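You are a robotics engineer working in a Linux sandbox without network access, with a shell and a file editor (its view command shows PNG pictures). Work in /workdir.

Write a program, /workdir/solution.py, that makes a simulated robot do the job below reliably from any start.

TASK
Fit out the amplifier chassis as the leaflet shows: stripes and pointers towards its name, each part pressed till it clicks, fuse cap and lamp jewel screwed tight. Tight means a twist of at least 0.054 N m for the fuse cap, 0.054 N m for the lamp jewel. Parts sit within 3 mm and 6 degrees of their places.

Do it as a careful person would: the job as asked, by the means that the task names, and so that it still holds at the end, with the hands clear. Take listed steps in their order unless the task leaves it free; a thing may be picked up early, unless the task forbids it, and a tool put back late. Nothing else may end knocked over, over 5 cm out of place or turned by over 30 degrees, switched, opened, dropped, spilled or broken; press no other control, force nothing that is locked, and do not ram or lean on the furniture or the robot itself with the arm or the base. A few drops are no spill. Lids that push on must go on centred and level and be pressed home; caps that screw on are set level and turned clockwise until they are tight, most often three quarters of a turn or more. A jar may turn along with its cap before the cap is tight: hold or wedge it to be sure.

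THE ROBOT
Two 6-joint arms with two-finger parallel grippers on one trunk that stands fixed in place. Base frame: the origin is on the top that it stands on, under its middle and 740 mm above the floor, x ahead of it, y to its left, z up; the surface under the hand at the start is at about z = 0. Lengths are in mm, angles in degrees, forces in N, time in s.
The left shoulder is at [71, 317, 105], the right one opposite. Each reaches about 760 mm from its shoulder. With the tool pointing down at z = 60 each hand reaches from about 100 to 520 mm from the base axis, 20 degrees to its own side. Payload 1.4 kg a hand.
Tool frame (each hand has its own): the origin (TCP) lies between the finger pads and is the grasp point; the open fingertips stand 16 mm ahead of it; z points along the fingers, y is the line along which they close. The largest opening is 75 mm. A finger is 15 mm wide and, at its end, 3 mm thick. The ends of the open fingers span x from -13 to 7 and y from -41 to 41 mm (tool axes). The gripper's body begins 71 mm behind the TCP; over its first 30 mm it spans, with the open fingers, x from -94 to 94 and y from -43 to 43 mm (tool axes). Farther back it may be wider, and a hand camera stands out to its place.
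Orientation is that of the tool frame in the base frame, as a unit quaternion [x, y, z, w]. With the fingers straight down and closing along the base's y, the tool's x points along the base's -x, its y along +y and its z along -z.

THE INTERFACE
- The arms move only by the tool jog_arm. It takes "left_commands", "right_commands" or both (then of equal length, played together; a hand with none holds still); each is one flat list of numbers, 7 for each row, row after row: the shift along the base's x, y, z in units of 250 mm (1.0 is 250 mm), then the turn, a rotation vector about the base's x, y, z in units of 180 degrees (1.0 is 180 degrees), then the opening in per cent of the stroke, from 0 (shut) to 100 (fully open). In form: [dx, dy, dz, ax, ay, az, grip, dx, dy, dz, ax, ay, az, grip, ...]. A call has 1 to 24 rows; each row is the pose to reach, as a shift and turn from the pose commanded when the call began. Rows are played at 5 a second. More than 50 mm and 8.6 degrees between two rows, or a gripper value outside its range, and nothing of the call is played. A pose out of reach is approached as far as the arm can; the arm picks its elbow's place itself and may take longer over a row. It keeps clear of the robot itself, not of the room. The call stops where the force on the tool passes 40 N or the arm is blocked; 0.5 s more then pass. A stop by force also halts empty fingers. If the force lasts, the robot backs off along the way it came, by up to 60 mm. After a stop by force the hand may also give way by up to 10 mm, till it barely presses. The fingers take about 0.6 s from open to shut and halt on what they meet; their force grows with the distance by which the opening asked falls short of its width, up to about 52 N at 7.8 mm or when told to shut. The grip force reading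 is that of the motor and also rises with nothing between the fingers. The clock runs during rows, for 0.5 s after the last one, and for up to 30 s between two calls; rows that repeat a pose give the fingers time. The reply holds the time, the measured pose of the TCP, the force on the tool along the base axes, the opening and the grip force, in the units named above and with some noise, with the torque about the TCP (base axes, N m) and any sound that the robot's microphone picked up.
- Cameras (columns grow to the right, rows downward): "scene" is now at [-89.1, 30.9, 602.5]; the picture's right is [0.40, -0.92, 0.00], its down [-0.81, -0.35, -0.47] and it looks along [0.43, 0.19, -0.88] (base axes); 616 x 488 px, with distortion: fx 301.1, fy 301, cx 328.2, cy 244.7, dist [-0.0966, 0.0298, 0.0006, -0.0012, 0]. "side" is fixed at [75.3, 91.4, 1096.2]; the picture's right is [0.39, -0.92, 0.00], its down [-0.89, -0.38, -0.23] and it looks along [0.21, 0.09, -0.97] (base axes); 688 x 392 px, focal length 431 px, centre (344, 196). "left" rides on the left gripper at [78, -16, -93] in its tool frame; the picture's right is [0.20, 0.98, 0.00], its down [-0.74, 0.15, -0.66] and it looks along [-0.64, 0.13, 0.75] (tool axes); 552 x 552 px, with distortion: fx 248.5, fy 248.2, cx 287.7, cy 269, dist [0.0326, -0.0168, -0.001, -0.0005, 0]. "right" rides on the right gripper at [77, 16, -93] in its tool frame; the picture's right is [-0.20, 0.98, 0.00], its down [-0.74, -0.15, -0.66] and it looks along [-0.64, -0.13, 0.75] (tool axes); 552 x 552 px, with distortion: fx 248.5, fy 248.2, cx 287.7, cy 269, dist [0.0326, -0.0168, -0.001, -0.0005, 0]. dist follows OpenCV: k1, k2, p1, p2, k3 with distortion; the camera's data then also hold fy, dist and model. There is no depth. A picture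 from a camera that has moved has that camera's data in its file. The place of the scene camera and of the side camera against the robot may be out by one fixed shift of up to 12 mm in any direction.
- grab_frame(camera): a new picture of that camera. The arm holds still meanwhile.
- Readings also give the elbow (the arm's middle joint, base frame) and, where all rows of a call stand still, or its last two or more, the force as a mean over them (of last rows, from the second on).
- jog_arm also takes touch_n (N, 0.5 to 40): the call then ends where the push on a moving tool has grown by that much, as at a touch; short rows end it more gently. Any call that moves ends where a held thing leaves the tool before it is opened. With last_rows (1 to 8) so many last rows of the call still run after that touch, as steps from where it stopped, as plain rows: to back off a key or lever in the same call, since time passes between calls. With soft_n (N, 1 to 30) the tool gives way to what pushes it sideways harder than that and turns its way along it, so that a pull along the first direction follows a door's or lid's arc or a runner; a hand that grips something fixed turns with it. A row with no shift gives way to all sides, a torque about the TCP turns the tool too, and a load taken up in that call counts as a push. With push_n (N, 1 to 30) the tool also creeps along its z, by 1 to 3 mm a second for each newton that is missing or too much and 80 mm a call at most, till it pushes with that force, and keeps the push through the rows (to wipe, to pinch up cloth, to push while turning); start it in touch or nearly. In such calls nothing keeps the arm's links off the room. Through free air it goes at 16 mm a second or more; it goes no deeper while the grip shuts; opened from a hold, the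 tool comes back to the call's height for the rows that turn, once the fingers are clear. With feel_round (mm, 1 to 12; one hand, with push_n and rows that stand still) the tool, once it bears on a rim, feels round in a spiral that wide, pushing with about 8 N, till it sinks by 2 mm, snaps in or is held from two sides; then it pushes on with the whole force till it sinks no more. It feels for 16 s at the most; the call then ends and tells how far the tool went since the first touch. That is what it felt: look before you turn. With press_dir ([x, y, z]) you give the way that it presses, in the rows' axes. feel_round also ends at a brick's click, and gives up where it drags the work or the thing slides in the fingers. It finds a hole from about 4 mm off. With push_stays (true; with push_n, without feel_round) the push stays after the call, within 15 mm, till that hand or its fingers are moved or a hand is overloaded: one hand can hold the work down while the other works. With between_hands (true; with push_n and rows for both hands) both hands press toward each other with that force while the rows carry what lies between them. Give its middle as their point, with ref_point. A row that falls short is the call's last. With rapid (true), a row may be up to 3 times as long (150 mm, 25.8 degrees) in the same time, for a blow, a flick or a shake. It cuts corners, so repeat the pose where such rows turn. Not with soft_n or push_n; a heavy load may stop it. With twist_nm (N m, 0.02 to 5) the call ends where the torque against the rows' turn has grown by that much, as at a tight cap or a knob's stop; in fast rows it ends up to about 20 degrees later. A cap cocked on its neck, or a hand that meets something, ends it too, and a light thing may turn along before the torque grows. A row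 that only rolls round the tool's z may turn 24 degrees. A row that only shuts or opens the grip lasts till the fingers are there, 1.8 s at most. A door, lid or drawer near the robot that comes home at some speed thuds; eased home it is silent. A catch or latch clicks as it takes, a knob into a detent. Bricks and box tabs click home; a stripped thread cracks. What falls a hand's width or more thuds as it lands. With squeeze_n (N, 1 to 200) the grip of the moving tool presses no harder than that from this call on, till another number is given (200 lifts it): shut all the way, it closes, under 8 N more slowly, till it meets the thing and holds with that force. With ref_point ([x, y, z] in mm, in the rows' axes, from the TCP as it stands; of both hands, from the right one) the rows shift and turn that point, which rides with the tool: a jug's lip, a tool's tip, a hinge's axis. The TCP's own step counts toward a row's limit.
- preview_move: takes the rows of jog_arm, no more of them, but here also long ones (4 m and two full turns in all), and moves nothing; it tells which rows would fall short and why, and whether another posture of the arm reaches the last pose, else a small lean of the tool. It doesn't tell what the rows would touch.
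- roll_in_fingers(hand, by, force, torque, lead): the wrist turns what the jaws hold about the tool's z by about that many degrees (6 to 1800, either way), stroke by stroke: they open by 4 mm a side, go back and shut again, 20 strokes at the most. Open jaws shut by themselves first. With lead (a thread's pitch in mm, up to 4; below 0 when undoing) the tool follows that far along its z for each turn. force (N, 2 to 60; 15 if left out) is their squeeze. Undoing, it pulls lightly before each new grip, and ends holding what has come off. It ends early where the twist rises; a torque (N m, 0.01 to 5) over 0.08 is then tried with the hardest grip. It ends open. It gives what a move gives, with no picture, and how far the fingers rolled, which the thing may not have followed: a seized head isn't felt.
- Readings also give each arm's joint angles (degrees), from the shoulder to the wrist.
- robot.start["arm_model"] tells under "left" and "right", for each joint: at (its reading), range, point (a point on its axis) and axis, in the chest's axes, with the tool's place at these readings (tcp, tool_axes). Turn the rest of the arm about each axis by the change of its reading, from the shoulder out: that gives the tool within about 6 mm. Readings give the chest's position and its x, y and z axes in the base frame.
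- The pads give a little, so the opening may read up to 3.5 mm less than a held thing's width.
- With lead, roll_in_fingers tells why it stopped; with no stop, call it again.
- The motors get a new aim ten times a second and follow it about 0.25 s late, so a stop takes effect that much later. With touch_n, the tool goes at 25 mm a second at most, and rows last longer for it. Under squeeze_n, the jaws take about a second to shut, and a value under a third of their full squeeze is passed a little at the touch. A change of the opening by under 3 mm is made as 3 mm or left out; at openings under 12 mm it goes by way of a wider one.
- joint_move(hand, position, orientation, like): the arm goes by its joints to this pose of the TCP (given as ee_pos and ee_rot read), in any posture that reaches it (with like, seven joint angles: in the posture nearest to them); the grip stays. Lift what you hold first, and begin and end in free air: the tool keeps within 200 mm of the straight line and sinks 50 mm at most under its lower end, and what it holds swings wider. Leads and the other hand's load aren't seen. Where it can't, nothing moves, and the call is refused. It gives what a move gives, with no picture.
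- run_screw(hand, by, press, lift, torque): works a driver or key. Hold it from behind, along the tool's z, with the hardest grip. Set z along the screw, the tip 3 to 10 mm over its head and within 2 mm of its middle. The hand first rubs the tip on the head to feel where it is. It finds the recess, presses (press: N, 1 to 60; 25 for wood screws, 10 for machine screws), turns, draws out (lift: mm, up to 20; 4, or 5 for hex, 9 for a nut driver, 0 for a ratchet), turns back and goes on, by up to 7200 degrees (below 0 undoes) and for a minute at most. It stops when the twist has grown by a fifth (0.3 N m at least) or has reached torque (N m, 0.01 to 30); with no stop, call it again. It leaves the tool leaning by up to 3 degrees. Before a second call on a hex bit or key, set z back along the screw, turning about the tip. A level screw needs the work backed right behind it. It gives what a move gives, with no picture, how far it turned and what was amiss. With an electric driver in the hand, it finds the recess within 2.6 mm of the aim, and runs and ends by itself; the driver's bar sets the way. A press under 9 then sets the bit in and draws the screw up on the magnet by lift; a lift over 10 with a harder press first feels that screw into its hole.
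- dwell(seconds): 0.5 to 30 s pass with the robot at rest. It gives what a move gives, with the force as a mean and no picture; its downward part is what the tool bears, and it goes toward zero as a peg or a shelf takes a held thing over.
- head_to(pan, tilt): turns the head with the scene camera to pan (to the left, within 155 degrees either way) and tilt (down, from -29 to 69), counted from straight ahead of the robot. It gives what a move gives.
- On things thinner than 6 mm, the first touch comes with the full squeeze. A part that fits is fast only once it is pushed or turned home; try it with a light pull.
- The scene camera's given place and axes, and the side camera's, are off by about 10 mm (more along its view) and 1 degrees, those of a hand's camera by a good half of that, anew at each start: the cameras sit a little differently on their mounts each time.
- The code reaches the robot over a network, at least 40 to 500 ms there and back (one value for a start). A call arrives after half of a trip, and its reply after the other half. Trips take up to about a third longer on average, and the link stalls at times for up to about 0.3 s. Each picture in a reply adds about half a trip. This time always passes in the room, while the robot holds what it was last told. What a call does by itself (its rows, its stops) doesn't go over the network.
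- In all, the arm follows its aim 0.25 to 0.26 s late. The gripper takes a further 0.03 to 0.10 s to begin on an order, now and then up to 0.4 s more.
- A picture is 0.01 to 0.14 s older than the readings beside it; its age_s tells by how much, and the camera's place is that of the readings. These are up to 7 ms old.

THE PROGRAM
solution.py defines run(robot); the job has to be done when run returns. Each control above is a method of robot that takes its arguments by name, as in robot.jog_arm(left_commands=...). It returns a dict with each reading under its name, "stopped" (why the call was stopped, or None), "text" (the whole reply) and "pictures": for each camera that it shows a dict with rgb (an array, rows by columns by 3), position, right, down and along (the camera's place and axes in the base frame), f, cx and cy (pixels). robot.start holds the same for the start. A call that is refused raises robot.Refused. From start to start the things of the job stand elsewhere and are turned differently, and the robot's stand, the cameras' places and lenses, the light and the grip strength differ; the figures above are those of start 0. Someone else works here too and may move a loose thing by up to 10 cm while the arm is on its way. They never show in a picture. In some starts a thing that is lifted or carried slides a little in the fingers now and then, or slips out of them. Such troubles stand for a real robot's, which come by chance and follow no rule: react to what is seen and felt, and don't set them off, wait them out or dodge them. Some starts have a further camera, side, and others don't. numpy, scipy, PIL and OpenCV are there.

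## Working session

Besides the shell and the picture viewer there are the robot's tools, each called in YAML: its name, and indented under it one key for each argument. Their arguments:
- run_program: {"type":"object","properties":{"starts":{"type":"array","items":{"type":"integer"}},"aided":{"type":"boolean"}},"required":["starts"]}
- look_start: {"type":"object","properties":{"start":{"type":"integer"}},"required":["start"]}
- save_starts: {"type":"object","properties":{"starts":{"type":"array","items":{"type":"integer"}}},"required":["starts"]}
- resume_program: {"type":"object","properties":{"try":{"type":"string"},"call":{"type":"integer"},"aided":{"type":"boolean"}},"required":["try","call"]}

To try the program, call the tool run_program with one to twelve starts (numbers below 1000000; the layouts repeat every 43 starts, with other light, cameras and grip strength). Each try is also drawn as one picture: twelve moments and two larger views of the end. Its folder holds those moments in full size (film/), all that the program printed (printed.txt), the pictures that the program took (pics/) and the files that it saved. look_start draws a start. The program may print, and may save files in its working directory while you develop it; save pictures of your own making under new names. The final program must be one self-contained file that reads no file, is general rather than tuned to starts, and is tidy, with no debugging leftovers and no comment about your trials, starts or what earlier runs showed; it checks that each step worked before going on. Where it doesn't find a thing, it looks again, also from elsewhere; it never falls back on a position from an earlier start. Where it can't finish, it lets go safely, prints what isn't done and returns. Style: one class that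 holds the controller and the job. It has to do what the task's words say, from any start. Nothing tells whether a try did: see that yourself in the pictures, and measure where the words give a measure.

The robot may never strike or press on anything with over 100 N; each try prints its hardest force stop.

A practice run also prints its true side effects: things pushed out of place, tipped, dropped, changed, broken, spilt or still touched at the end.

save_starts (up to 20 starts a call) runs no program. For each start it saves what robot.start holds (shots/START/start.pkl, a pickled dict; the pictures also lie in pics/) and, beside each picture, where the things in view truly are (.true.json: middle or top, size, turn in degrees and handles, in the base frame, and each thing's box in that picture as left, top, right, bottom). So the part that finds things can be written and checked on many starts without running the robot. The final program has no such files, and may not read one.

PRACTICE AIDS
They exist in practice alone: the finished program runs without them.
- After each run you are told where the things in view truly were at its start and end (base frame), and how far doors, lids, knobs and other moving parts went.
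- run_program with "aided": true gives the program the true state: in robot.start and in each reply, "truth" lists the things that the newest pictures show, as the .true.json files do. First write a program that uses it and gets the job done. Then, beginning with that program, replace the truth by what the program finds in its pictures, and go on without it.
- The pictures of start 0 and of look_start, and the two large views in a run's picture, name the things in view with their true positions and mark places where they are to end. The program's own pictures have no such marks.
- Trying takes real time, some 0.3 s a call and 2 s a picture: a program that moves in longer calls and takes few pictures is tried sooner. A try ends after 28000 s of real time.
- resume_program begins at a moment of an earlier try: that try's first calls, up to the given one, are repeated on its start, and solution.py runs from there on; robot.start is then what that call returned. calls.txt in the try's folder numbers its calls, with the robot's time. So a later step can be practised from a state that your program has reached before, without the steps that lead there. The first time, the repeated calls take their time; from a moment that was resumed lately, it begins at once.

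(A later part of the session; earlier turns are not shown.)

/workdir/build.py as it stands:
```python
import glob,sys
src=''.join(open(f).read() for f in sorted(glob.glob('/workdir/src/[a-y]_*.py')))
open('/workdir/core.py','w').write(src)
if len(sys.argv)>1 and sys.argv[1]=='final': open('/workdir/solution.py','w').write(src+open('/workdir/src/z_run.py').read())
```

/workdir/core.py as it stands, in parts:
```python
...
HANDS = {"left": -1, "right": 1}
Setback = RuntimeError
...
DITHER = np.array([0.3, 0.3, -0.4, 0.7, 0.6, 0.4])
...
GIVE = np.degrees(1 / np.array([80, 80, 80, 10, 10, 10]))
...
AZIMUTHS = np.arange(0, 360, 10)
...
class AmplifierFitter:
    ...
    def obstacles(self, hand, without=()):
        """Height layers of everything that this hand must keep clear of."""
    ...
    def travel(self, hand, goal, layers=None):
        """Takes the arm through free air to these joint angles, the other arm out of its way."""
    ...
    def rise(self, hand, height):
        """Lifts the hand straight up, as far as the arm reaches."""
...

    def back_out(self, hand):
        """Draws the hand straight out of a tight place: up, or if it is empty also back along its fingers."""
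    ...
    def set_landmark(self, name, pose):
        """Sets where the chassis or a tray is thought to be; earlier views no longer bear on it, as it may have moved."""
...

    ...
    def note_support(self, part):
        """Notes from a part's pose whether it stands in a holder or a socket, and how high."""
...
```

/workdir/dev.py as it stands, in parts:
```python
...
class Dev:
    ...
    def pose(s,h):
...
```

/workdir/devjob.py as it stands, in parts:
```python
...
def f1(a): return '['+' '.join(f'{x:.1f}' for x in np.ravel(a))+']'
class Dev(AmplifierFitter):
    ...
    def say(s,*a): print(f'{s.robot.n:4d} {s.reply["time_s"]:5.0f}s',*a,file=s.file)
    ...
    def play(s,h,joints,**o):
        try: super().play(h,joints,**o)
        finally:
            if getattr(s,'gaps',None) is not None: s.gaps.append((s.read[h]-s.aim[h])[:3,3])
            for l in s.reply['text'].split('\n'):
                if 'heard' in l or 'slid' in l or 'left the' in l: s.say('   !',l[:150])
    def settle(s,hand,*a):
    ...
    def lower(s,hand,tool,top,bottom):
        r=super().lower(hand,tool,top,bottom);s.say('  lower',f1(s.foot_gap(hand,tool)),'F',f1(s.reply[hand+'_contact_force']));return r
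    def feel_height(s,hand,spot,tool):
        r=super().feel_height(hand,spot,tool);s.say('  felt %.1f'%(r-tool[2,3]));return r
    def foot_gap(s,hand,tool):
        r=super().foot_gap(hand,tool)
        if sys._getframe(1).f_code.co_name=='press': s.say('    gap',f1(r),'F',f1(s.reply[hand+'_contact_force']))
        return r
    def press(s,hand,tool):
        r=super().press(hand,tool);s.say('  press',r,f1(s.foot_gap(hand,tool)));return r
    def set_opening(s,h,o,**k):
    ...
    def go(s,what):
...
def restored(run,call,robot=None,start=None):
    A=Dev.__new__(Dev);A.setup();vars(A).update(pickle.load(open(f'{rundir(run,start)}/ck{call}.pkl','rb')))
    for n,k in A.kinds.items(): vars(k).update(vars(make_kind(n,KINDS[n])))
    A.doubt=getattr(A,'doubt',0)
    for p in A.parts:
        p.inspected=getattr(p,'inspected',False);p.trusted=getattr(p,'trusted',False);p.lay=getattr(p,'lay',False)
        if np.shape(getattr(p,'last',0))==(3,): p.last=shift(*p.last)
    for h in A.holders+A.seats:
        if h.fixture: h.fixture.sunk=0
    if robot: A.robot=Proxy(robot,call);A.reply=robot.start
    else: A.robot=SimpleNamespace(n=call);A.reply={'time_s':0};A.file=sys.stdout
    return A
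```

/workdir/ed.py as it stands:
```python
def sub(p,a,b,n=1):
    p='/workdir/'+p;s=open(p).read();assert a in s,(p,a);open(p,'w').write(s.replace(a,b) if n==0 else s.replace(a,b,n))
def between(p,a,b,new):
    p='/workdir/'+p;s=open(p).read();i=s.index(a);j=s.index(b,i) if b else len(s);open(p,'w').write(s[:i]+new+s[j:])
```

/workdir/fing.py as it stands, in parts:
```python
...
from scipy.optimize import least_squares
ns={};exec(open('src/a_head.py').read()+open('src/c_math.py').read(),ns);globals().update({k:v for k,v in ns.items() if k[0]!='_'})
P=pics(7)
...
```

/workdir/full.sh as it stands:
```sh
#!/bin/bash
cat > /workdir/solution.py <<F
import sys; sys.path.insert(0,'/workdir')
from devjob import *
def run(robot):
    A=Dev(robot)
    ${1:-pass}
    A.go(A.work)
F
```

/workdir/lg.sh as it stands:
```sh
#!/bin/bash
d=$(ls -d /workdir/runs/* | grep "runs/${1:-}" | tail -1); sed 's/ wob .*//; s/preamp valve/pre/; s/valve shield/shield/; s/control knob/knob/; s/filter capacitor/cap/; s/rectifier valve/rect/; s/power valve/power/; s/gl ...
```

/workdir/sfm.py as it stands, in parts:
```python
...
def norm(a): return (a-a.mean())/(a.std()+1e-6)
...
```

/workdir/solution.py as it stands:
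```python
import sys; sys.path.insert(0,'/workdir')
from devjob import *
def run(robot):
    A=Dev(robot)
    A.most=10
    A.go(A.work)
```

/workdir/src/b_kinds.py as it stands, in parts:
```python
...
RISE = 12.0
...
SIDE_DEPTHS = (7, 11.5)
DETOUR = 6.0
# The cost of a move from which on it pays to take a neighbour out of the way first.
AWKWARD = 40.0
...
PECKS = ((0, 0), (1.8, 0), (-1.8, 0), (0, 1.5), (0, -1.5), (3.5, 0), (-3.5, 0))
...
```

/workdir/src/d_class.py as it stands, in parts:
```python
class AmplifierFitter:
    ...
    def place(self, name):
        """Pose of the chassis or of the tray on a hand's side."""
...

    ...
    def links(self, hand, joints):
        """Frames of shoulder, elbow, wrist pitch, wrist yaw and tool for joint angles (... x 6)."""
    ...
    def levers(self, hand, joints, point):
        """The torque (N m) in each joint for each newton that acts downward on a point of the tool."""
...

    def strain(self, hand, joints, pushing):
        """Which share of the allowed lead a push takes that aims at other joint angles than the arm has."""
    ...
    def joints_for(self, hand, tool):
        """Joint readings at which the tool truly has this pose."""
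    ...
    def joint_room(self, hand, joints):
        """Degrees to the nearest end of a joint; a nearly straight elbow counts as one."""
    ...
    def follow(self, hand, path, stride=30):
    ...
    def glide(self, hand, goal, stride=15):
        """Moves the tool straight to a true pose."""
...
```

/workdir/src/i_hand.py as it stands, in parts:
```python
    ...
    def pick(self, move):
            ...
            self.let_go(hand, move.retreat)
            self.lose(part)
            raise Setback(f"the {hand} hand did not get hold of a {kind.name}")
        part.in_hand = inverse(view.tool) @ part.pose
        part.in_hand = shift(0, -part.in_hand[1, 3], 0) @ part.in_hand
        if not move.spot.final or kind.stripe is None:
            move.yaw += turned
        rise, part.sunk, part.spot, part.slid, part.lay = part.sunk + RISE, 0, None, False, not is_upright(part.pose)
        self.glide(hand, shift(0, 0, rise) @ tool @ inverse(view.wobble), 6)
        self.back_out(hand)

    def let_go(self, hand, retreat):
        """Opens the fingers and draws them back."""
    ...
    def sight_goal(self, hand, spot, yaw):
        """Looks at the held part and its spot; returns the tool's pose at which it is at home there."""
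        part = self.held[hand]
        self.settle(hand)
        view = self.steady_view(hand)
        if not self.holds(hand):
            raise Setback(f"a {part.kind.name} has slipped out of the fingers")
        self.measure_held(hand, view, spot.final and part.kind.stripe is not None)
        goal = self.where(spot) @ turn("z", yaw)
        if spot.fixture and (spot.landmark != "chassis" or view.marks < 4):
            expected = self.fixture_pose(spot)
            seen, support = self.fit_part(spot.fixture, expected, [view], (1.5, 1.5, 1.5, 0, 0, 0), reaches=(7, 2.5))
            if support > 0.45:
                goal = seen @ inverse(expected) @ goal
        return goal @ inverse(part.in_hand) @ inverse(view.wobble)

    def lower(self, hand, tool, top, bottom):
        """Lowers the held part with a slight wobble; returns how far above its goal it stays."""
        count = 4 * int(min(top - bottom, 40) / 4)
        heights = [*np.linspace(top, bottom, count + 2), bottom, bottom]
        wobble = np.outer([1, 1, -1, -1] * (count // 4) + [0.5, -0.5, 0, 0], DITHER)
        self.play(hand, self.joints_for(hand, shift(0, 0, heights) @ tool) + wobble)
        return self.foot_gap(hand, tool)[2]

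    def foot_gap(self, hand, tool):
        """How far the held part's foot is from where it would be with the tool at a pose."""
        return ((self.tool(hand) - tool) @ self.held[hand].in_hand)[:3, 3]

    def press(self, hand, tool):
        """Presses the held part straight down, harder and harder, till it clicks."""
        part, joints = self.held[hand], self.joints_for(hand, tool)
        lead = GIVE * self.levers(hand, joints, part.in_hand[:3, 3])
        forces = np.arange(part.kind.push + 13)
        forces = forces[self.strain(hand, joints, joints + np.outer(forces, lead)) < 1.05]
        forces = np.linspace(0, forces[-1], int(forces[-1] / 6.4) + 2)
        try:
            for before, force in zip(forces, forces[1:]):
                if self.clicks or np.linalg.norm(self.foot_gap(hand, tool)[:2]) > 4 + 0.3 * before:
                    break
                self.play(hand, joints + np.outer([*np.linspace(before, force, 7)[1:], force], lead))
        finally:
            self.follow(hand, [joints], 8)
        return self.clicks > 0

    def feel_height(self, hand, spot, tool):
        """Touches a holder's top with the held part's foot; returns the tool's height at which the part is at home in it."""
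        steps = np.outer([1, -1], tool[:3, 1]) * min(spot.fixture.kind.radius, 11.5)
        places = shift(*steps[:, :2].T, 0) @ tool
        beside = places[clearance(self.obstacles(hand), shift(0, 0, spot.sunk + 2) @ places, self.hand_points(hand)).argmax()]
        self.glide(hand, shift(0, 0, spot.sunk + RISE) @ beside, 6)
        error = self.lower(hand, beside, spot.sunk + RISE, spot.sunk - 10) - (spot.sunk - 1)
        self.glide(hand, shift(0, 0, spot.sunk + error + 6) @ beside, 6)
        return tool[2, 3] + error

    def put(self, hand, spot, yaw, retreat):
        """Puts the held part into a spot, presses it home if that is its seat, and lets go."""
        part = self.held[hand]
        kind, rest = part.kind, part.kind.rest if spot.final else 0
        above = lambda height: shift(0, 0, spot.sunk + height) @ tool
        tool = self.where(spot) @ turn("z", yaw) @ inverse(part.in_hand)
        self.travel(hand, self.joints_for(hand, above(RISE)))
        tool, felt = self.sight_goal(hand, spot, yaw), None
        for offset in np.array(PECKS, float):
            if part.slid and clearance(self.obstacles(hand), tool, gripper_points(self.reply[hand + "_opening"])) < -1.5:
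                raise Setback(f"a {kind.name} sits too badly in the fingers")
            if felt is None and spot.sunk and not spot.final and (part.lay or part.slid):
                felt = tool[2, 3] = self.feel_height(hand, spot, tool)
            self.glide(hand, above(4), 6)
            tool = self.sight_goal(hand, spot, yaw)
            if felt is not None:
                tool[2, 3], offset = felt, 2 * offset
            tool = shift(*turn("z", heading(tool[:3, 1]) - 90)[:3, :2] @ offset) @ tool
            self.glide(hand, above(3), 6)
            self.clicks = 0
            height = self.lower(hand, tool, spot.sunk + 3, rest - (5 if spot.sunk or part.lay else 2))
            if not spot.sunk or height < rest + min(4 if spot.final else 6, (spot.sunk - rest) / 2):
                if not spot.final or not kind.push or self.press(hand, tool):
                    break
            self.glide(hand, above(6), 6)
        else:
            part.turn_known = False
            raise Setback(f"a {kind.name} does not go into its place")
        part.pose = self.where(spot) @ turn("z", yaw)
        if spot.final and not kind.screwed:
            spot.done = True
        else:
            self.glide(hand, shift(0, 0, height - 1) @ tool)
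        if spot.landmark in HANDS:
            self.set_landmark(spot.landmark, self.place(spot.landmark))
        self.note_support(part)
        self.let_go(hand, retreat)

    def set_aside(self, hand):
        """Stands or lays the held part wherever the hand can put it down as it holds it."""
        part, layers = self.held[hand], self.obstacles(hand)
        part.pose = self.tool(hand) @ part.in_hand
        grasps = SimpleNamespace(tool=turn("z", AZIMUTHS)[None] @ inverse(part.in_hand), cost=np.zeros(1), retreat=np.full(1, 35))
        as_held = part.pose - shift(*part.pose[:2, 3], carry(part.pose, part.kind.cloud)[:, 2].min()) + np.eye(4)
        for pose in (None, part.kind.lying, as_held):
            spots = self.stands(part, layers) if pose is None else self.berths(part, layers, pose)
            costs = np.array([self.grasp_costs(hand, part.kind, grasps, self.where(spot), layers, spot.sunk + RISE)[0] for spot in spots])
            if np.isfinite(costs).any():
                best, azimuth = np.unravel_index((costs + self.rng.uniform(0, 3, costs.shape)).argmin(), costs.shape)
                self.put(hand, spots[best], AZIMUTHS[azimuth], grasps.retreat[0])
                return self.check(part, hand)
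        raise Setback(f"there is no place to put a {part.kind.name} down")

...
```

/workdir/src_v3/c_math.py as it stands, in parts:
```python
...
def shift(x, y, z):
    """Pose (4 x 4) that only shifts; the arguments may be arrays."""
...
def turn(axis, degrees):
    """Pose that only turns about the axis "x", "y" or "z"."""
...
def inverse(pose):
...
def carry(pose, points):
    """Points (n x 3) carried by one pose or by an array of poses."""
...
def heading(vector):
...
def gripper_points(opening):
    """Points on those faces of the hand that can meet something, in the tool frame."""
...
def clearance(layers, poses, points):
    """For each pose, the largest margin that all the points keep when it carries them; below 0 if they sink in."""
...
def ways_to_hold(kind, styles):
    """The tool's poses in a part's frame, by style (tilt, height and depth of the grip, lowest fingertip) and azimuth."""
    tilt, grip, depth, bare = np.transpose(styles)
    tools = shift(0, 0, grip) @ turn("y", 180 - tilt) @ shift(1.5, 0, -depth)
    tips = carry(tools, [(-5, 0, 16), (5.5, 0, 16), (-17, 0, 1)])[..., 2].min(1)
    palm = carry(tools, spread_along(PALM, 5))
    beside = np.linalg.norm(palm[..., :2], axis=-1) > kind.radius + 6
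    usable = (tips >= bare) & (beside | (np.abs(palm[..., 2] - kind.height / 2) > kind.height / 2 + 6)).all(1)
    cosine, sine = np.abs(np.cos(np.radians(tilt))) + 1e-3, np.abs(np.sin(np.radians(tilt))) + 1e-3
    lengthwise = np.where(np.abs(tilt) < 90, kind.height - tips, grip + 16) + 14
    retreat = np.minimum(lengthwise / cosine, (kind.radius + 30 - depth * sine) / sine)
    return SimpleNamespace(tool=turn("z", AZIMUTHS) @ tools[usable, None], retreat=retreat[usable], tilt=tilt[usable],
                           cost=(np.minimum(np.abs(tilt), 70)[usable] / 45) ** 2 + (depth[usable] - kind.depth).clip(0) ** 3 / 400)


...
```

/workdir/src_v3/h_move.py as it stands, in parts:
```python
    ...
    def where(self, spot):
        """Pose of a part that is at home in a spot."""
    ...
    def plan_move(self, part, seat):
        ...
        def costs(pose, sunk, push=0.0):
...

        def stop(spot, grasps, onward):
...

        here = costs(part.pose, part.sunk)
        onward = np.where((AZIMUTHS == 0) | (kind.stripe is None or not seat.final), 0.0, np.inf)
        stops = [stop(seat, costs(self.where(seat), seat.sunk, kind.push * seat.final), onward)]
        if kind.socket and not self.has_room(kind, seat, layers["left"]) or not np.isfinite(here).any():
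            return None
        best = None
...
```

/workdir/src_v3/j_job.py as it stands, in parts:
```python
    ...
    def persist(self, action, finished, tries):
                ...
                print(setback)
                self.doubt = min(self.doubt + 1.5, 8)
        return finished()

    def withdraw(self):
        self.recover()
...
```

```bash
cd /workdir && python3 - <<'E'
from ed import *
H='src/i_hand.py'
sub(H,'''        self.glide(hand, shift(0, 0, rise) @ tool @ inverse(view.wobble), 6)
        self.back_out(hand)
''','''        self.glide(hand, shift(0, 0, rise) @ tool @ inverse(view.wobble), 6)
        self.rise(hand, RISE)
        self.back_out(hand)
''')
sub(H,'''            if support > 0.45:
                goal = seen @ inverse(expected) @ goal
''','''            self.dbg_holder = support
            if support > 0.45:
                goal = seen @ inverse(expected) @ goal
''')
between(H,'    def lower(','    def feel_height','''    def lower(self, hand, tool, top, bottom):
        """Lowers the held part with a slight wobble; returns how far above its goal it stays."""
        count = 4 * int(min(top - bottom, 40) / 4)
        heights = [*np.linspace(top, bottom, count + 2), bottom, bottom]
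        wobble = np.outer([1, 1, -1, -1] * (count // 4) + [0.5, -0.5, 0, 0], DITHER)
        self.play(hand, self.joints_for(hand, shift(0, 0, heights) @ tool) + wobble)
        return self.foot_gap(hand, self.held[hand], tool)[2]

    def foot_gap(self, hand, part, tool):
        """How far a part's foot is from where it would be with the tool at a pose."""
        return ((self.tool(hand) - tool) @ part.in_hand)[:3, 3]

    def press(self, hand, part, tool):
        """Presses a part straight down, harder and harder, till it clicks, leans or slides in the fingers."""
        joints = self.joints_for(hand, tool)
        lead = GIVE * self.levers(hand, joints, part.in_hand[:3, 3])
        forces = np.arange(part.kind.push + 13)
        forces = forces[self.strain(hand, joints, joints + np.outer(forces, lead)) < 1.05]
        forces = np.linspace(0, forces[-1], int(forces[-1] / 6.4) + 2)
        try:
            for before, force in zip(forces, forces[1:]):
                gap = self.foot_gap(hand, part, tool)
                if self.clicked or np.linalg.norm(gap[:2]) > 4 + 0.3 * before or gap[2] < -7:
                    break
                self.play(hand, joints + np.outer([*np.linspace(before, force, 7)[1:], force], lead))
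        finally:
            eased = shift(0, 0, min(self.foot_gap(hand, part, tool)[2], 0)) @ tool
            self.follow(hand, [self.joints_for(hand, eased)], 8)
        return self.clicked

    def press_on_top(self, hand, part, tool):
        """Presses a part that stands on its seat home with the fingertips."""
        tips = carry(tool, [(0, 0, 16)])[0]
        tool = shift(*carry(part.pose, [(0, 0, part.kind.height + 1)])[0] - tips) @ tool
        part.in_hand = inverse(tool) @ part.pose
        self.set_opening(hand, 13)
        self.travel(hand, self.joints_for(hand, shift(0, 0, RISE) @ tool))
        self.settle(hand)
        self.glide(hand, tool, 6)
        self.clicked = False
        part.spot.done = self.press(hand, part, tool)
        self.rise(hand, 2 * RISE)

''')
between(H,'    def put(','    def set_aside','''    def put(self, hand, spot, yaw, retreat):
        """Puts the held part into a spot, presses it home if that is its seat, and lets go."""
        part = self.held[hand]
        kind, rest, snaps = part.kind, part.kind.rest * spot.final, spot.final and part.kind.push > 0
        above = lambda height: shift(0, 0, spot.sunk + height) @ tool
        tool = self.where(spot) @ turn("z", yaw) @ inverse(part.in_hand)
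        waits = self.joints_for(hand, above(np.array([2, 1.5, 1]) * RISE))
        self.travel(hand, waits[(self.joint_room(hand, waits) > 1.5).argmax()])
        tool, felt = self.sight_goal(hand, spot, yaw), None
        for offset in np.array(PECKS, float):
            if part.slid and clearance(self.obstacles(hand), tool, gripper_points(self.reply[hand + "_opening"])) < -1.5:
                raise Setback(f"a {kind.name} sits too badly in the fingers")
            if felt is None and spot.sunk and not spot.final and (part.lay or part.slid):
                felt = tool[2, 3] = self.feel_height(hand, spot, tool)
            self.glide(hand, above(4), 6)
            tool = self.sight_goal(hand, spot, yaw)
            if felt is not None:
                tool[2, 3], offset = felt, 2 * offset
            tool = shift(*turn("z", heading(tool[:3, 1]) - 90)[:3, :2] @ offset) @ tool
            self.glide(hand, above(3), 6)
            self.clicked = False
            height = self.lower(hand, tool, spot.sunk + 3, rest - (5 if spot.sunk or part.lay else 2))
            if not spot.sunk or height < rest + min(4 if spot.final else 6, (spot.sunk - rest) / 2):
                if not snaps or self.press(hand, part, tool) or kind.holder is None:
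                    break
            self.glide(hand, above(6), 6)
        else:
            raise Setback(f"a {kind.name} does not go into its place")
        part.pose = self.where(spot) @ turn("z", yaw)
        if not snaps:
            self.glide(hand, shift(0, 0, height - 1) @ tool)
        if spot.landmark in HANDS:
            self.set_landmark(spot.landmark, self.place(spot.landmark))
        self.note_support(part)
        self.let_go(hand, retreat)
        spot.done = self.clicked if snaps else spot.final and not kind.screwed
        if snaps and not spot.done:
            self.press_on_top(hand, part, tool)

''')
sub(H,'''        part.pose = self.tool(hand) @ part.in_hand
        grasps = Simple''','''        part.pose, part.slid, part.turn_known = self.tool(hand) @ part.in_hand, True, False
        grasps = Simple''')
sub('src/c_math.py','''    return SimpleNamespace(tool=turn("z", AZIMUTHS) @ tools[usable, None], retreat=retreat[usable], tilt=tilt[usable],
                           cost=(np.minimum(np.abs(tilt), 70)[usable] / 45) ** 2 + (depth[usable] - kind.depth).clip(0) ** 3 / 400)
''','''    cost = (np.minimum(np.abs(tilt), 70) / 45) ** 2 + (depth - kind.depth).clip(0) ** 3 / 400
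    tools = turn("z", AZIMUTHS) @ tools[usable, None]
    eyes = carry(tools, [(78, 0, -93)])[..., 0, :]
    blind = np.interp(np.abs(heading(-eyes)) + (np.linalg.norm(eyes[..., :2], axis=-1) < 45) * 90, (20, 50), (0, 1))
    return SimpleNamespace(tool=tools, retreat=retreat[usable], tilt=tilt[usable], cost=cost[usable], blind=blind)
''')
sub('src/h_move.py','''        stops = [stop(seat, costs(self.where(seat), seat.sunk, kind.push * seat.final), onward)]
''','''        blind = BLIND * ways.blind * (seat.final and kind.holder is not None)
        stops = [stop(seat, costs(self.where(seat), seat.sunk, kind.push * seat.final) + blind, onward)]
''')
sub('src/b_kinds.py','''DETOUR = 6.0
''','''# What a move costs more that ends in a stopover, or in which the hand's camera does not see the part's stripe.
DETOUR, BLIND = 6.0, 3.0
''')
sub('src/j_job.py','''                self.doubt = min(self.doubt + 1.5, 8)
''','''                self.doubt = min(self.doubt + 1.5, 8)
                for side in HANDS if self.surveyed else ():
                    self.set_landmark(side, self.place(side))
''')
D='devjob.py'
sub(D,"f1(s.foot_gap(hand,tool)),'F'","f1(s.foot_gap(hand,s.held[hand],tool)),'F'")
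sub(D,'''def foot_gap(s,hand,tool):
        r=super().foot_gap(hand,tool)''','''def foot_gap(s,hand,part,tool):
        r=super().foot_gap(hand,part,tool)''')
sub(D,'''def press(s,hand,tool):
        r=super().press(hand,tool);s.say('  press',r,f1(s.foot_gap(hand,tool)));return r''','''def press(s,hand,part,tool):
        if getattr(s,'weak',0) and s.held[hand] and part.kind.holder is None: return False
        r=super().press(hand,part,tool);s.say('  press',r,f1(super().foot_gap(hand,part,tool)));return r
    def sight_goal(s,hand,spot,yaw):
        s.dbg_holder=None;r=super().sight_goal(hand,spot,yaw)
        if s.dbg_holder is not None: s.say('  holder %.2f'%s.dbg_holder,spot.landmark)
        return r''')
sub(D,"    A.doubt=getattr(A,'doubt',0)\n","    A.doubt=getattr(A,'doubt',0);A.trim=getattr(A,'trim',{h:np.zeros(6) for h in HANDS});A.clicked=False\n")
sub(D,"s.gaps.append((s.read[h]-s.aim[h])[:3,3])","s.gaps.append((s.read[h]-s.links(h,np.array(joints)[-1])[-1])[:3,3])")
E
grep -n "def shift" -A10 src/c_math.py; grep -n "clicks" src/*.py; python3 build.py; cat res.sh; grep "=== seat" runs/033_start16/log.txt
```

```text
5:def shift(x, y, z):
6-    """Pose (4 x 4) that only shifts; the arguments may be arrays."""
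7-    offset = np.stack(np.broadcast_arrays(x, y, z), -1)
8-    pose = np.tile(np.eye(4), offset.shape[:-1] + (1, 1))
9-    pose[..., :3, 3] = offset
10-    return pose
11-
12-
13-def turn(axis, degrees):
14-    """Pose that only turns about the axis "x", "y" or "z"."""
15-    angle = np.radians(degrees)
src/i_hand.py:111:        """Presses a part straight down, harder and harder, till it clicks, leans or slides in the fingers."""
#!/bin/bash
# res.sh run call [start] [python statements]
cat > /workdir/solution.py <<F
import sys; sys.path.insert(0,'/workdir')
from devjob import *
def run(robot):
    A=restored($((10#$1)),$2,robot,${3:-None});A.count=0
    ${4:-pass}
    A.go(A.fit_out)
F
  60   155s === seat 0 filter capacitor cpu 31
  90   235s === seat 1 filter capacitor cpu 34
 102   268s === seat 1 filter capacitor cpu 35
 145   374s === seat 2 power valve cpu 42
 174   450s === seat 3 power valve cpu 44
 210   550s === seat 3 power valve cpu 46
 239   625s === seat 4 rectifier valve cpu 49
 267   692s === seat 4 rectifier valve cpu 52
 301   780s === seat 4 rectifier valve cpu 55
 331   859s === seat 5 preamp valve cpu 57
 359   928s === seat 6 preamp valve cpu 60
 382   984s === seat 7 preamp valve cpu 62
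 405  1039s === seat 8 valve shield cpu 64
 433  1119s === seat 9 valve shield cpu 67
 468  1220s === seat 10 valve shield cpu 71
 494  1287s === seat 10 valve shield cpu 74
 540  1418s === seat 11 glass fuse cpu 76
 566  1479s === seat 12 lamp jewel cpu 78
 596  1552s === seat 12 lamp jewel cpu 80
 692  1794s === seat 12 lamp jewel cpu 81
 720  1870s === seat 12 lamp jewel cpu 83
 819  2132s === seat 14 control knob cpu 84
 852  2225s === seat 15 control knob cpu 86
 877  2288s === seat 16 control knob cpu 88
```

```bash
cd /workdir && python3 - <<'E'
from ed import *
sub('src/i_hand.py','waits[(self.joint_room(hand, waits) > 1.5).argmax()]','waits[self.joint_room(hand, waits).clip(None, 1.5).argmax()]')
E
python3 build.py; ./res.sh 33 405 16 "A.weak=1;A.stop_after=10"
```

```text
(no output)
```

resume_program:
  try: "033_start16"
  call: 405
  aided: true

```text
start 16: the program ran to its end; ended at 1387 s after 130 calls; force stops 0; side effects: none; picture: runs/034_start16/film.png
truly, at the start (base frame, mm): filter capacitor middle [290.0, 590.0, 44.0], turned -87.0 degrees; filter capacitor middle [290.0, 430.0, 44.0], turned -80.0 degrees; rectifier valve middle [386.0, 620.0, 24.0], turned 118.0 degrees; power valve middle [292.0, 686.0, 16.0], turned 95.0 degrees; power valve middle [367.0, 430.0, 51.0], turned -95.0 degrees; preamp valve middle [213.0, 590.0, 38.0], turned -81.0 degrees; preamp valve middle [213.0, 510.0, 38.0], turned -102.0 degrees; preamp valve middle [213.0, 430.0, 38.0], turned -82.0 degrees; valve shield middle [367.0, -30.0, 37.0], turned -83.0 degrees; valve shield middle [367.0, -110.0, 37.0], turned -91.0 degrees; valve shield middle [367.0, -190.0, 37.0], turned -95.0 degrees; control knob middle [290.0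, -30.0, 15.0], turned -95.0 degrees; control knob middle [290.0, -110.0, 15.0], turned -96.0 degrees; control knob middle [290.0, -190.0, 15.0], turned -91.0 degrees; fuse cap middle [213.0, -110.0, 18.0], turned -90.0 degrees; lamp jewel middle [213.0, -190.0, 15.0], turned -90.0 degrees
truly, at the end (base frame, mm): glass fuse middle [213.0, -30.0, 21.0], turned -90.0 degrees; filter capacitor middle [363.0, 231.0, 87.0], turned -90.0 degrees; filter capacitor middle [362.0, 169.0, 87.0], turned -90.0 degrees; rectifier valve middle [290.0, 308.0, 99.0], turned -92.0 degrees; power valve middle [291.0, 240.0, 94.0], turned -89.0 degrees; power valve middle [291.0, 172.0, 94.0], turned -89.0 degrees; preamp valve middle [220.0, 218.0, 81.0], turned -91.0 degrees; preamp valve middle [220.0, 270.0, 81.0], turned -87.0 degrees; preamp valve middle [220.0, 322.0, 81.0], turned -90.0 degrees; valve shield middle [220.0, 322.0, 80.0], turned -3.0 degrees; valve shield middle [220.0, 270.0, 80.0], turned -100.0 degrees; valve shield middle [220.0, 218.0, 80.0], turned -45.0 degrees; control knob middle [290.0, -30.0, 15.0], turned -95.0 degrees; control knob middle [290.0, -110.0, 15.0], turned -96.0 degrees; control knob middle [290.0, -190.0, 15.0], turned -91.0 degrees; fuse cap middle [213.0, -110.0, 18.0], turned -90.0 degrees
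done 11
```

```bash
cd /workdir && W=150 ./lg.sh '034_start16$' | awk '{$2="";print}' | grep -vE "plan|  m True" | head -60
```

```text
405  === seat 8 shield cpu 0
405  PICK left shield at [76.5 -230.9 -44.8] yaw 0 tilt 0.1
415  opening 26.5
415  PUT [-70 122 -1.5] yaw 80
418  held shield at [-69.7 122.4 85] yaw 80 tilt 0.2 | err [0.3 0.5 -1] T 87 tilt 0 foot 85 sup 0.32 0.27 apart 0.5 marks 4
421  held shield at [-69 122.1 65.1] yaw 80.1 tilt 0.2 | err [-0.1 0.2 -0.9] T 87 tilt 0 foot 65 sup 0.31 0.26 apart 0.4 marks 4
424  lower [-0.3 -0.1 0.5] F [0.2 0.7 3.3]
430  gap [0.5 0.5 2.2] F [0.7 0.6 1.3]
431  gap [0.5 0.5 1.7] F [-0.4 -0.1 7.9]
432  gap [0.1 -0.4 1.1] F [0.1 0.2 12.9]
433  gap [-2.1 -1.2 -0.8] F [-0.5 -0.6 16.2]
434  ! heard: snap
434  gap [-1.3 -0.1 -1.6] F [-0.6 -0.2 21.9]
434  gap [-1.3 -0.1 -1.6] F [-0.6 -0.2 21.9]
435  press True [0.3 0.3 0.8]
436  === seat 9 shield cpu 3
436  PICK left shield at [76.7 -310.4 -45.2] yaw 0 | err [-0.3 -0.4 -0.2] T -1 tilt 0 foot -45
447  opening 26.8
447  PUT [-70 70 -1.5] yaw 350
451  held shield at [-69.2 71.5 84.2] yaw -10 | err [-0.3 0.6 0.2] T -11 tilt 0 foot 84 sup 0.37 0.32 apart 1.1 marks 8
454  held shield at [-70.6 70.3 64.9] yaw -10 | err [-0.7 0.4 0.9] T -11 tilt 0 foot 64 sup 0.37 0.33 apart 0.9 marks 7
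457  lower [0.7 -0.1 1.4] F [-0.1 -0.5 2]
463  gap [-0.4 0.2 2.9] F [0.8 1.7 2.6]
464  gap [-0.5 1.3 2.4] F [-1.6 0.5 6.8]
465  gap [-1.7 3.1 1.2] F [-0.2 0.5 14.3]
466  gap [-3.3 5 -0.4] F [-0.7 0.4 17.9]
467  ! heard: snap
467  gap [-3.9 4.7 -2.6] F [-0.8 -1.2 22.7]
467  gap [-3.9 4.7 -2.6] F [-0.8 -1.2 22.7]
468  press True [-0.4 0.4 1.6]
469  === seat 10 shield cpu 7
469  PICK right shield at [75.5 -390.1 -44.6] yaw 0 | err [-1.6 -0.1 0.4] T -5 tilt 0 foot -45
482  settle [-0.3 1.1 -1.6] [1.4 0 -0.6] [-0.3 -1 0.1] q [20.9 13.7 104.2 53.5 85.1 -30.3]
486  opening 26.5
486  PUT [-160 -280 -50] yaw 10
490  held shield at [-159.2 -281.1 -27.5] yaw 10.2 tilt 0.3 | err [0.7 1 -0.5] T 5 tilt 0 foot -27 sup 0.35 0.30 apart 0.8 marks 2
493  held shield at [-160.1 -279.7 -46.4] yaw 9.8 | err [-0.1 0.3 -0.4] T 4 tilt 0 foot -46 sup 0.37 0.33 apart 1 marks 0
495  lower [-0.3 1.9 -0.1] F [0.4 -0.4 1.3]
500  === seat 10 shield cpu 10
500  PICK left shield at [-160.4 -278 -50] yaw 10.1 | err [0.6 0 0] T 5 tilt 0 foot -50
510  settle [0.9 0.5 0.3] [0.1 -1.6 0.6] [-0.6 0.4 -0.5] q [79.4 25.7 88.3 58.3 83.9 -27.9]
514  opening 26.5
514  PUT [-70 18 -1.5] yaw 50
517  held shield at [-70.1 18.3 77.8] yaw 50.3 tilt 0.3 | err [-0.3 0.4 -0.2] T 45 tilt 0 foot 78 sup 0.32 0.27 apart 0.6 marks 7
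520  held shield at [-71.5 17.8 63.3] yaw 50.1 | err [-0.5 -0.3 -0.7] T 45 tilt 0 foot 63 sup 0.34 0.29 apart 0.5 marks 7
523  lower [0.4 -0.2 0.7] F [0 0.5 1.8]
529  gap [-0.2 0.4 1.8] F [0.8 -0.1 1.6]
530  gap [-0.3 0.4 1.4] F [-1.2 0.2 5.8]
531  gap [-0.5 0.8 0.8] F [0.2 1.2 13.1]
532  gap [-1 2.3 -0.1] F [-0.8 0.2 17]
533  ! heard: snap
533  gap [-0.5 0.8 -2.1] F [0.1 -0.2 22.2]
533  gap [-0.5 0.8 -2.1] F [0.1 -0.2 22.2]
534  press True [0.7 -0.3 0.5]
535  === seat 11 fuse cpu 13
535  exit
535  done 11 cpu 13
```

```bash
cd /workdir && ./full.sh "A.most=12"
```

```text
(no output)
```

run_program:
  starts: [11,20,32,15,42,28,18]
  aided: true

```text
start 11: the program ran to its end; ended at 3049 s after 1170 calls; force stops 0; side effects: none; picture: runs/035_start11/film.png
truly, at the start (base frame, mm): filter capacitor middle [338.0, 678.0, 21.0], turned 90.0 degrees; filter capacitor middle [340.0, 480.0, 44.0], turned -80.0 degrees; rectifier valve middle [448.0, 573.0, 24.0], turned -159.0 degrees; power valve middle [416.0, 559.0, 51.0], turned -96.0 degrees; power valve middle [417.0, 480.0, 51.0], turned -95.0 degrees; preamp valve middle [263.0, 640.0, 38.0], turned -81.0 degrees; preamp valve middle [263.0, 560.0, 38.0], turned -102.0 degrees; preamp valve middle [263.0, 480.0, 38.0], turned -82.0 degrees; valve shield middle [417.0, 20.0, 37.0], turned -83.0 degrees; valve shield middle [417.0, -60.0, 37.0], turned -91.0 degrees; valve shield middle [417.0, -140.0, 37.0], turned -95.0 degrees; control knob middle [340.0, 20.0, 15.0], turned -95.0 degrees; control knob middle [340.0, -60.0, 15.0], turned -96.0 degrees; control knob middle [340.0, -140.0, 15.0], turned -91.0 degrees; fuse cap middle [263.0, -60.0, 18.0], turned -90.0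 degrees; lamp jewel middle [263.0, -140.0, 15.0], turned -90.0 degrees
truly, at the end (base frame, mm): filter capacitor middle [412.0, 281.0, 87.0], turned -90.0 degrees; filter capacitor middle [412.0, 219.0, 87.0], turned -90.0 degrees; rectifier valve middle [341.0, 358.0, 99.0], turned -85.0 degrees; power valve middle [340.0, 290.0, 94.0], turned -90.0 degrees; power valve middle [340.0, 222.0, 94.0], turned -91.0 degrees; preamp valve middle [270.0, 320.0, 81.0], turned -90.0 degrees; preamp valve middle [270.0, 372.0, 81.0], turned -90.0 degrees; preamp valve middle [270.0, 268.0, 81.0], turned -92.0 degrees; valve shield middle [270.0, 372.0, 80.0], turned -23.0 degrees; valve shield middle [270.0, 320.0, 80.0], turned -111.0 degrees; valve shield middle [270.0, 268.0, 80.0], turned -5.0 degrees; control knob middle [270.0, 172.0, 60.0], turned -89.0 degrees; control knob middle [270.0, 218.0, 60.0], turned -95.0 degrees; control knob middle [270.0, 126.0, 60.0], turned -93.0 degrees; fuse cap middle [336.0, 167.0, 75.0], turned -61.0 degrees; lamp jewel middle [324.0, 122.0, 61.0], turned 90.0 degrees
a rectifier valve did not stay where it was put
the stripe of a control knob does not show
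the stripe of a control knob does not show
the stripe of a control knob does not show
the chassis is fitted out
done 17

start 20: the program ran to its end; ended at 2203 s after 997 calls; force stops 0; side effects: none; picture: runs/035_start20/film.png
truly, at the start (base frame, mm): filter capacitor middle [351.0, 429.0, 42.0], turned -19.0 degrees; filter capacitor middle [340.0, 230.0, 44.0], turned -80.0 degrees; rectifier valve middle [429.0, 430.0, 25.0], turned -43.0 degrees; power valve middle [422.0, 355.0, 21.0], turned -83.0 degrees; power valve middle [417.0, 230.0, 51.0], turned -95.0 degrees; preamp valve middle [263.0, 390.0, 38.0], turned -81.0 degrees; preamp valve middle [263.0, 310.0, 38.0], turned -102.0 degrees; preamp valve middle [263.0, 230.0, 38.0], turned -82.0 degrees; valve shield middle [417.0, -230.0, 37.0], turned -83.0 degrees; valve shield middle [417.0, -310.0, 37.0], turned -91.0 degrees; valve shield middle [417.0, -390.0, 37.0], turned -95.0 degrees; control knob middle [340.0, -230.0, 15.0], turned -95.0 degrees; control knob middle [340.0, -310.0, 15.0], turned -96.0 degrees; control knob middle [340.0, -390.0, 15.0], turned -91.0 degrees; fuse cap middle [263.0, -310.0, 18.0], turned -90.0 degrees; lamp jewel middle [263.0, -390.0, 15.0], turned -90.0 degrees
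truly, at the end (base frame, mm): glass fuse middle [336.0, -83.0, 66.0], turned -91.0 degrees; filter capacitor middle [411.0, 31.0, 87.0], turned -89.0 degrees; filter capacitor middle [411.0, -31.0, 87.0], turned -90.0 degrees; rectifier valve middle [340.0, 108.0, 99.0], turned -89.0 degrees; power valve middle [340.0, 40.0, 94.0], turned -90.0 degrees; power valve middle [340.0, -28.0, 94.0], turned -90.0 degrees; preamp valve middle [270.0, 18.0, 81.0], turned -91.0 degrees; preamp valve middle [270.0, 122.0, 81.0], turned -89.0 degrees; preamp valve middle [270.0, 70.0, 81.0], turned -90.0 degrees; valve shield middle [270.0, 122.0, 80.0], turned 27.0 degrees; valve shield middle [270.0, 70.0, 80.0], turned -90.0 degrees; valve shield middle [270.0, 18.0, 80.0], turned -64.0 degrees; control knob middle [270.0, -32.0, 60.0], turned -93.0 degrees; control knob middle [270.0, -78.0, 60.0], turned -91.0 degrees; control knob middle [270.0, -124.0, 60.0], turned -83.0 degrees; fuse cap middle [336.0, -83.0, 75.0], turned -91.0 degrees
a control knob is not where it was
the stripe of a control knob does not show
the stripe of a control knob does not show
the chassis is fitted out
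done 17

start 32: the program ran to its end; ended at 2662 s after 1169 calls; force stops 0; side effects: none; picture: runs/035_start32/film.png
truly, at the start (base frame, mm): filter capacitor middle [347.0, 533.0, 17.0], turned -86.0 degrees; filter capacitor middle [340.0, 230.0, 44.0], turned -80.0 degrees; rectifier valve middle [444.0, 349.0, 25.0], turned -80.0 degrees; power valve middle [417.0, 310.0, 51.0], turned -97.0 degrees; power valve middle [417.0, 230.0, 51.0], turned -95.0 degrees; preamp valve middle [263.0, 390.0, 38.0], turned -81.0 degrees; preamp valve middle [263.0, 310.0, 38.0], turned -102.0 degrees; preamp valve middle [263.0, 230.0, 38.0], turned -82.0 degrees; valve shield middle [417.0, -230.0, 37.0], turned -83.0 degrees; valve shield middle [417.0, -310.0, 37.0], turned -91.0 degrees; valve shield middle [417.0, -390.0, 37.0], turned -95.0 degrees; control knob middle [340.0, -230.0, 15.0], turned -95.0 degrees; control knob middle [340.0, -310.0, 15.0], turned -96.0 degrees; control knob middle [340.0, -390.0, 15.0], turned -91.0 degrees; fuse cap middle [263.0, -310.0, 18.0], turned -90.0 degrees; lamp jewel middle [263.0, -390.0, 15.0], turned -90.0 degrees
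truly, at the end (base frame, mm): glass fuse middle [336.0, -83.0, 66.0], turned -91.0 degrees; filter capacitor middle [411.0, 31.0, 87.0], turned -90.0 degrees; filter capacitor middle [412.0, -31.0, 87.0], turned -90.0 degrees; rectifier valve middle [341.0, 108.0, 99.0], turned -91.0 degrees; power valve middle [340.0, 40.0, 94.0], turned -90.0 degrees; power valve middle [340.0, -28.0, 94.0], turned -90.0 degrees; preamp valve middle [270.0, 70.0, 81.0], turned -89.0 degrees; preamp valve middle [270.0, 18.0, 81.0], turned -89.0 degrees; preamp valve middle [270.0, 122.0, 81.0], turned -89.0 degrees; valve shield middle [270.0, 122.0, 80.0], turned 137.0 degrees; valve shield middle [270.0, 70.0, 80.0], turned -91.0 degrees; valve shield middle [270.0, 18.0, 80.0], turned -4.0 degrees; control knob middle [270.0, -78.0, 60.0], turned -88.0 degrees; control knob middle [270.0, -32.0, 60.0], turned -93.0 degrees; control knob middle [270.0, -124.0, 60.0], turned -88.0 degrees; fuse cap middle [336.0, -83.0, 75.0], turned -89.0 degrees
a rectifier valve does not go into its place
the right arm fell short: out of reach, approached as far as the arm can: row 3 (row 3: joint 6 at its end (1 is at the shoulder); short by 1.0 mm
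the stripe of a control knob does not show
the stripe of a control knob does not show
the stripe of a control knob does not show
the stripe of a control knob does not show
the chassis is fitted out
done 17

start 15: the program ran to its end; ended at 2573 s after 1085 calls; force stops 0; side effects: none; picture: runs/035_start15/film.png
truly, at the start (base frame, mm): filter capacitor middle [340.0, 390.0, 44.0], turned -87.0 degrees; filter capacitor middle [340.0, 230.0, 44.0], turned -80.0 degrees; rectifier valve middle [339.0, 569.0, 19.0], turned 130.0 degrees; power valve middle [417.0, 310.0, 51.0], turned -97.0 degrees; power valve middle [417.0, 230.0, 51.0], turned -95.0 degrees; preamp valve middle [263.0, 390.0, 38.0], turned -81.0 degrees; preamp valve middle [263.0, 310.0, 38.0], turned -102.0 degrees; preamp valve middle [263.0, 230.0, 38.0], turned -82.0 degrees; valve shield middle [417.0, -230.0, 37.0], turned -83.0 degrees; valve shield middle [417.0, -310.0, 37.0], turned -91.0 degrees; valve shield middle [417.0, -390.0, 37.0], turned -95.0 degrees; control knob middle [340.0, -230.0, 15.0], turned -95.0 degrees; control knob middle [340.0, -310.0, 15.0], turned -96.0 degrees; control knob middle [340.0, -390.0, 15.0], turned -91.0 degrees; fuse cap middle [263.0, -310.0, 18.0], turned -90.0 degrees; lamp jewel middle [263.0, -390.0, 15.0], turned -90.0 degrees
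truly, at the end (base frame, mm): glass fuse middle [336.0, -83.0, 66.0], turned 170.0 degrees; filter capacitor middle [412.0, 31.0, 87.0], turned -90.0 degrees; filter capacitor middle [411.0, -31.0, 87.0], turned -90.0 degrees; rectifier valve middle [340.0, 108.0, 99.0], turned -94.0 degrees; power valve middle [340.0, -28.0, 94.0], turned -90.0 degrees; power valve middle [340.0, 40.0, 94.0], turned -90.0 degrees; preamp valve middle [270.0, 122.0, 81.0], turned -88.0 degrees; preamp valve middle [270.0, 70.0, 81.0], turned -89.0 degrees; valve shield middle [270.0, 122.0, 80.0], turned -114.0 degrees; valve shield middle [270.0, 70.0, 80.0], turned -20.0 degrees; valve shield middle [270.0, 18.0, 80.0], turned -66.0 degrees; control knob middle [261.0, -269.0, 15.0], turned -51.0 degrees; control knob middle [300.0, -221.0, 15.0], turned -89.0 degrees; control knob middle [291.0, -379.0, 15.0], turned -121.0 degrees; fuse cap middle [336.0, -83.0, 75.0], turned 180.0 degrees; lamp jewel middle [264.0, -393.0, 15.0], turned -91.0 degrees
the right hand is caught on something
the right arm fell short: out of reach, approached as far as the arm can: row 1 (row 1: joint 4 at its end (1 is at the shoulder); short by 3.0 mm
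the right hand is caught on something
no free way for the right arm
the right hand is caught on something
the right hand is caught on something
no free way for the right arm
the right hand is caught on something
no free way for the right arm
the right hand is caught on something
the right hand is caught on something
the right hand is caught on something
done 13

start 42: the program ran to its end; ended at 2898 s after 1100 calls; force stops 0; side effects: none; picture: runs/035_start42/film.png
truly, at the start (base frame, mm): filter capacitor middle [439.0, 561.0, 24.0], turned 50.0 degrees; filter capacitor middle [340.0, 330.0, 44.0], turned -80.0 degrees; rectifier valve middle [385.0, 577.0, 21.0], turned 18.0 degrees; power valve middle [425.0, 442.0, 21.0], turned -98.0 degrees; power valve middle [417.0, 330.0, 51.0], turned -95.0 degrees; preamp valve middle [263.0, 490.0, 38.0], turned -81.0 degrees; preamp valve middle [263.0, 410.0, 38.0], turned -102.0 degrees; preamp valve middle [263.0, 330.0, 38.0], turned -82.0 degrees; valve shield middle [417.0, -130.0, 37.0], turned -83.0 degrees; valve shield middle [417.0, -210.0, 37.0], turned -91.0 degrees; valve shield middle [417.0, -290.0, 37.0], turned -95.0 degrees; control knob middle [340.0, -130.0, 15.0], turned -95.0 degrees; control knob middle [340.0, -210.0, 15.0], turned -96.0 degrees; control knob middle [340.0, -290.0, 15.0], turned -91.0 degrees; fuse cap middle [263.0, -210.0, 18.0], turned -90.0 degrees; lamp jewel middle [263.0, -290.0, 15.0], turned -90.0 degrees
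truly, at the end (base frame, mm): filter capacitor middle [411.0, 131.0, 87.0], turned -89.0 degrees; filter capacitor middle [411.0, 69.0, 87.0], turned -90.0 degrees; rectifier valve middle [340.0, 208.0, 99.0], turned -90.0 degrees; power valve middle [340.0, 140.0, 94.0], turned -90.0 degrees; power valve middle [339.0, 72.0, 94.0], turned -90.0 degrees; preamp valve middle [270.0, 118.0, 81.0], turned -92.0 degrees; preamp valve middle [270.0, 222.0, 81.0], turned -91.0 degrees; preamp valve middle [270.0, 170.0, 81.0], turned -90.0 degrees; valve shield middle [270.0, 222.0, 80.0], turned -52.0 degrees; valve shield middle [270.0, 170.0, 80.0], turned -41.0 degrees; valve shield middle [270.0, 118.0, 80.0], turned -84.0 degrees; control knob middle [270.0, 68.0, 60.0], turned -90.0 degrees; control knob middle [270.0, 22.0, 60.0], turned -89.0 degrees; control knob middle [270.0, -24.0, 60.0], turned -88.0 degrees; fuse cap middle [336.0, 17.0, 75.0], turned 61.0 degrees; lamp jewel middle [324.0, -28.0, 61.0], turned -49.0 degrees
the left hand is caught on something
the chassis is fitted out
done 17

start 28: the program ran to its end; ended at 2411 s after 1116 calls; force stops 0; side effects: none; picture: runs/035_start28/film.png
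truly, at the start (base frame, mm): filter capacitor middle [334.0, 537.0, 44.0], turned -87.0 degrees; filter capacitor middle [335.0, 377.0, 44.0], turned -80.0 degrees; rectifier valve middle [345.0, 580.0, 26.0], turned -74.0 degrees; power valve middle [427.0, 492.0, 21.0], turned -105.0 degrees; power valve middle [412.0, 378.0, 51.0], turned -94.0 degrees; preamp valve middle [257.0, 537.0, 38.0], turned -81.0 degrees; preamp valve middle [258.0, 457.0, 38.0], turned -102.0 degrees; preamp valve middle [258.0, 377.0, 38.0], turned -82.0 degrees; valve shield middle [417.0, -80.0, 37.0], turned -83.0 degrees; valve shield middle [417.0, -160.0, 37.0], turned -91.0 degrees; valve shield middle [417.0, -240.0, 37.0], turned -95.0 degrees; control knob middle [340.0, -80.0, 15.0], turned -95.0 degrees; control knob middle [340.0, -160.0, 15.0], turned -96.0 degrees; control knob middle [340.0, -240.0, 15.0], turned -91.0 degrees; fuse cap middle [263.0, -160.0, 18.0], turned -90.0 degrees; lamp jewel middle [263.0, -240.0, 15.0], turned -90.0 degrees
truly, at the end (base frame, mm): filter capacitor middle [413.0, 181.0, 87.0], turned -90.0 degrees; filter capacitor middle [413.0, 119.0, 87.0], turned -90.0 degrees; rectifier valve middle [342.0, 258.0, 99.0], turned -91.0 degrees; power valve middle [341.0, 190.0, 94.0], turned -90.0 degrees; power valve middle [341.0, 122.0, 94.0], turned -90.0 degrees; preamp valve middle [270.0, 272.0, 81.0], turned -90.0 degrees; preamp valve middle [270.0, 220.0, 81.0], turned -90.0 degrees; preamp valve middle [270.0, 168.0, 81.0], turned -90.0 degrees; valve shield middle [270.0, 272.0, 80.0], turned -42.0 degrees; valve shield middle [270.0, 220.0, 80.0], turned -50.0 degrees; valve shield middle [270.0, 168.0, 80.0], turned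 -44.0 degrees; control knob middle [270.0, 118.0, 60.0], turned -94.0 degrees; control knob middle [270.0, 72.0, 60.0], turned -71.0 degrees; control knob middle [270.0, 26.0, 60.0], turned -83.0 degrees; fuse cap middle [336.0, 67.0, 75.0], turned -109.0 degrees; lamp jewel middle [324.0, 22.0, 61.0], turned -20.0 degrees
a rectifier valve stands otherwise than it seemed
a rectifier valve is not where it was
no free way for the left arm
a fuse cap is not where it was
a control knob stands otherwise than it seemed
a control knob stands otherwise than it seemed
the chassis is fitted out
done 17

start 18: the program ran to its end; ended at 2327 s after 980 calls; force stops 0; side effects: none; picture: runs/035_start18/film.png
truly, at the start (base frame, mm): filter capacitor middle [340.0, 590.0, 44.0], turned -87.0 degrees; filter capacitor middle [340.0, 430.0, 44.0], turned -80.0 degrees; rectifier valve middle [413.0, 743.0, 19.0], turned 27.0 degrees; power valve middle [417.0, 510.0, 51.0], turned -97.0 degrees; power valve middle [417.0, 430.0, 51.0], turned -95.0 degrees; preamp valve middle [263.0, 590.0, 38.0], turned -81.0 degrees; preamp valve middle [263.0, 510.0, 38.0], turned -102.0 degrees; preamp valve middle [263.0, 430.0, 38.0], turned -82.0 degrees; valve shield middle [417.0, -30.0, 37.0], turned -83.0 degrees; valve shield middle [417.0, -110.0, 37.0], turned -91.0 degrees; valve shield middle [417.0, -190.0, 37.0], turned -95.0 degrees; control knob middle [340.0, -30.0, 15.0], turned -95.0 degrees; control knob middle [340.0, -110.0, 15.0], turned -96.0 degrees; control knob middle [340.0, -190.0, 15.0], turned -91.0 degrees; fuse cap middle [263.0, -110.0, 18.0], turned -90.0 degrees; lamp jewel middle [263.0, -190.0, 15.0], turned -90.0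 degrees
truly, at the end (base frame, mm): filter capacitor middle [412.0, 231.0, 87.0], turned -90.0 degrees; filter capacitor middle [412.0, 169.0, 87.0], turned -90.0 degrees; rectifier valve middle [340.0, 308.0, 99.0], turned -91.0 degrees; power valve middle [340.0, 240.0, 94.0], turned -90.0 degrees; power valve middle [340.0, 172.0, 94.0], turned -90.0 degrees; preamp valve middle [270.0, 218.0, 81.0], turned -93.0 degrees; preamp valve middle [270.0, 322.0, 81.0], turned -89.0 degrees; preamp valve middle [270.0, 270.0, 81.0], turned -89.0 degrees; valve shield middle [270.0, 322.0, 80.0], turned -103.0 degrees; valve shield middle [270.0, 270.0, 80.0], turned 20.0 degrees; valve shield middle [270.0, 218.0, 80.0], turned -25.0 degrees; control knob middle [270.0, 168.0, 60.0], turned -80.0 degrees; control knob middle [270.0, 122.0, 60.0], turned -91.0 degrees; control knob middle [270.0, 76.0, 60.0], turned -89.0 degrees; fuse cap middle [336.0, 117.0, 75.0], turned 132.0 degrees; lamp jewel middle [324.0, 72.0, 61.0], turned -61.0 degrees
a glass fuse is not where it was
a fuse cap is not where it was
the stripe of a control knob does not show
the left arm fell short: out of reach, approached as far as the arm can: row 11 (row 11: joint 6 at its end (1 is at the shoulder); short by 3.0 mm
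the stripe of a control knob does not show
the chassis is fitted out
done 17
```

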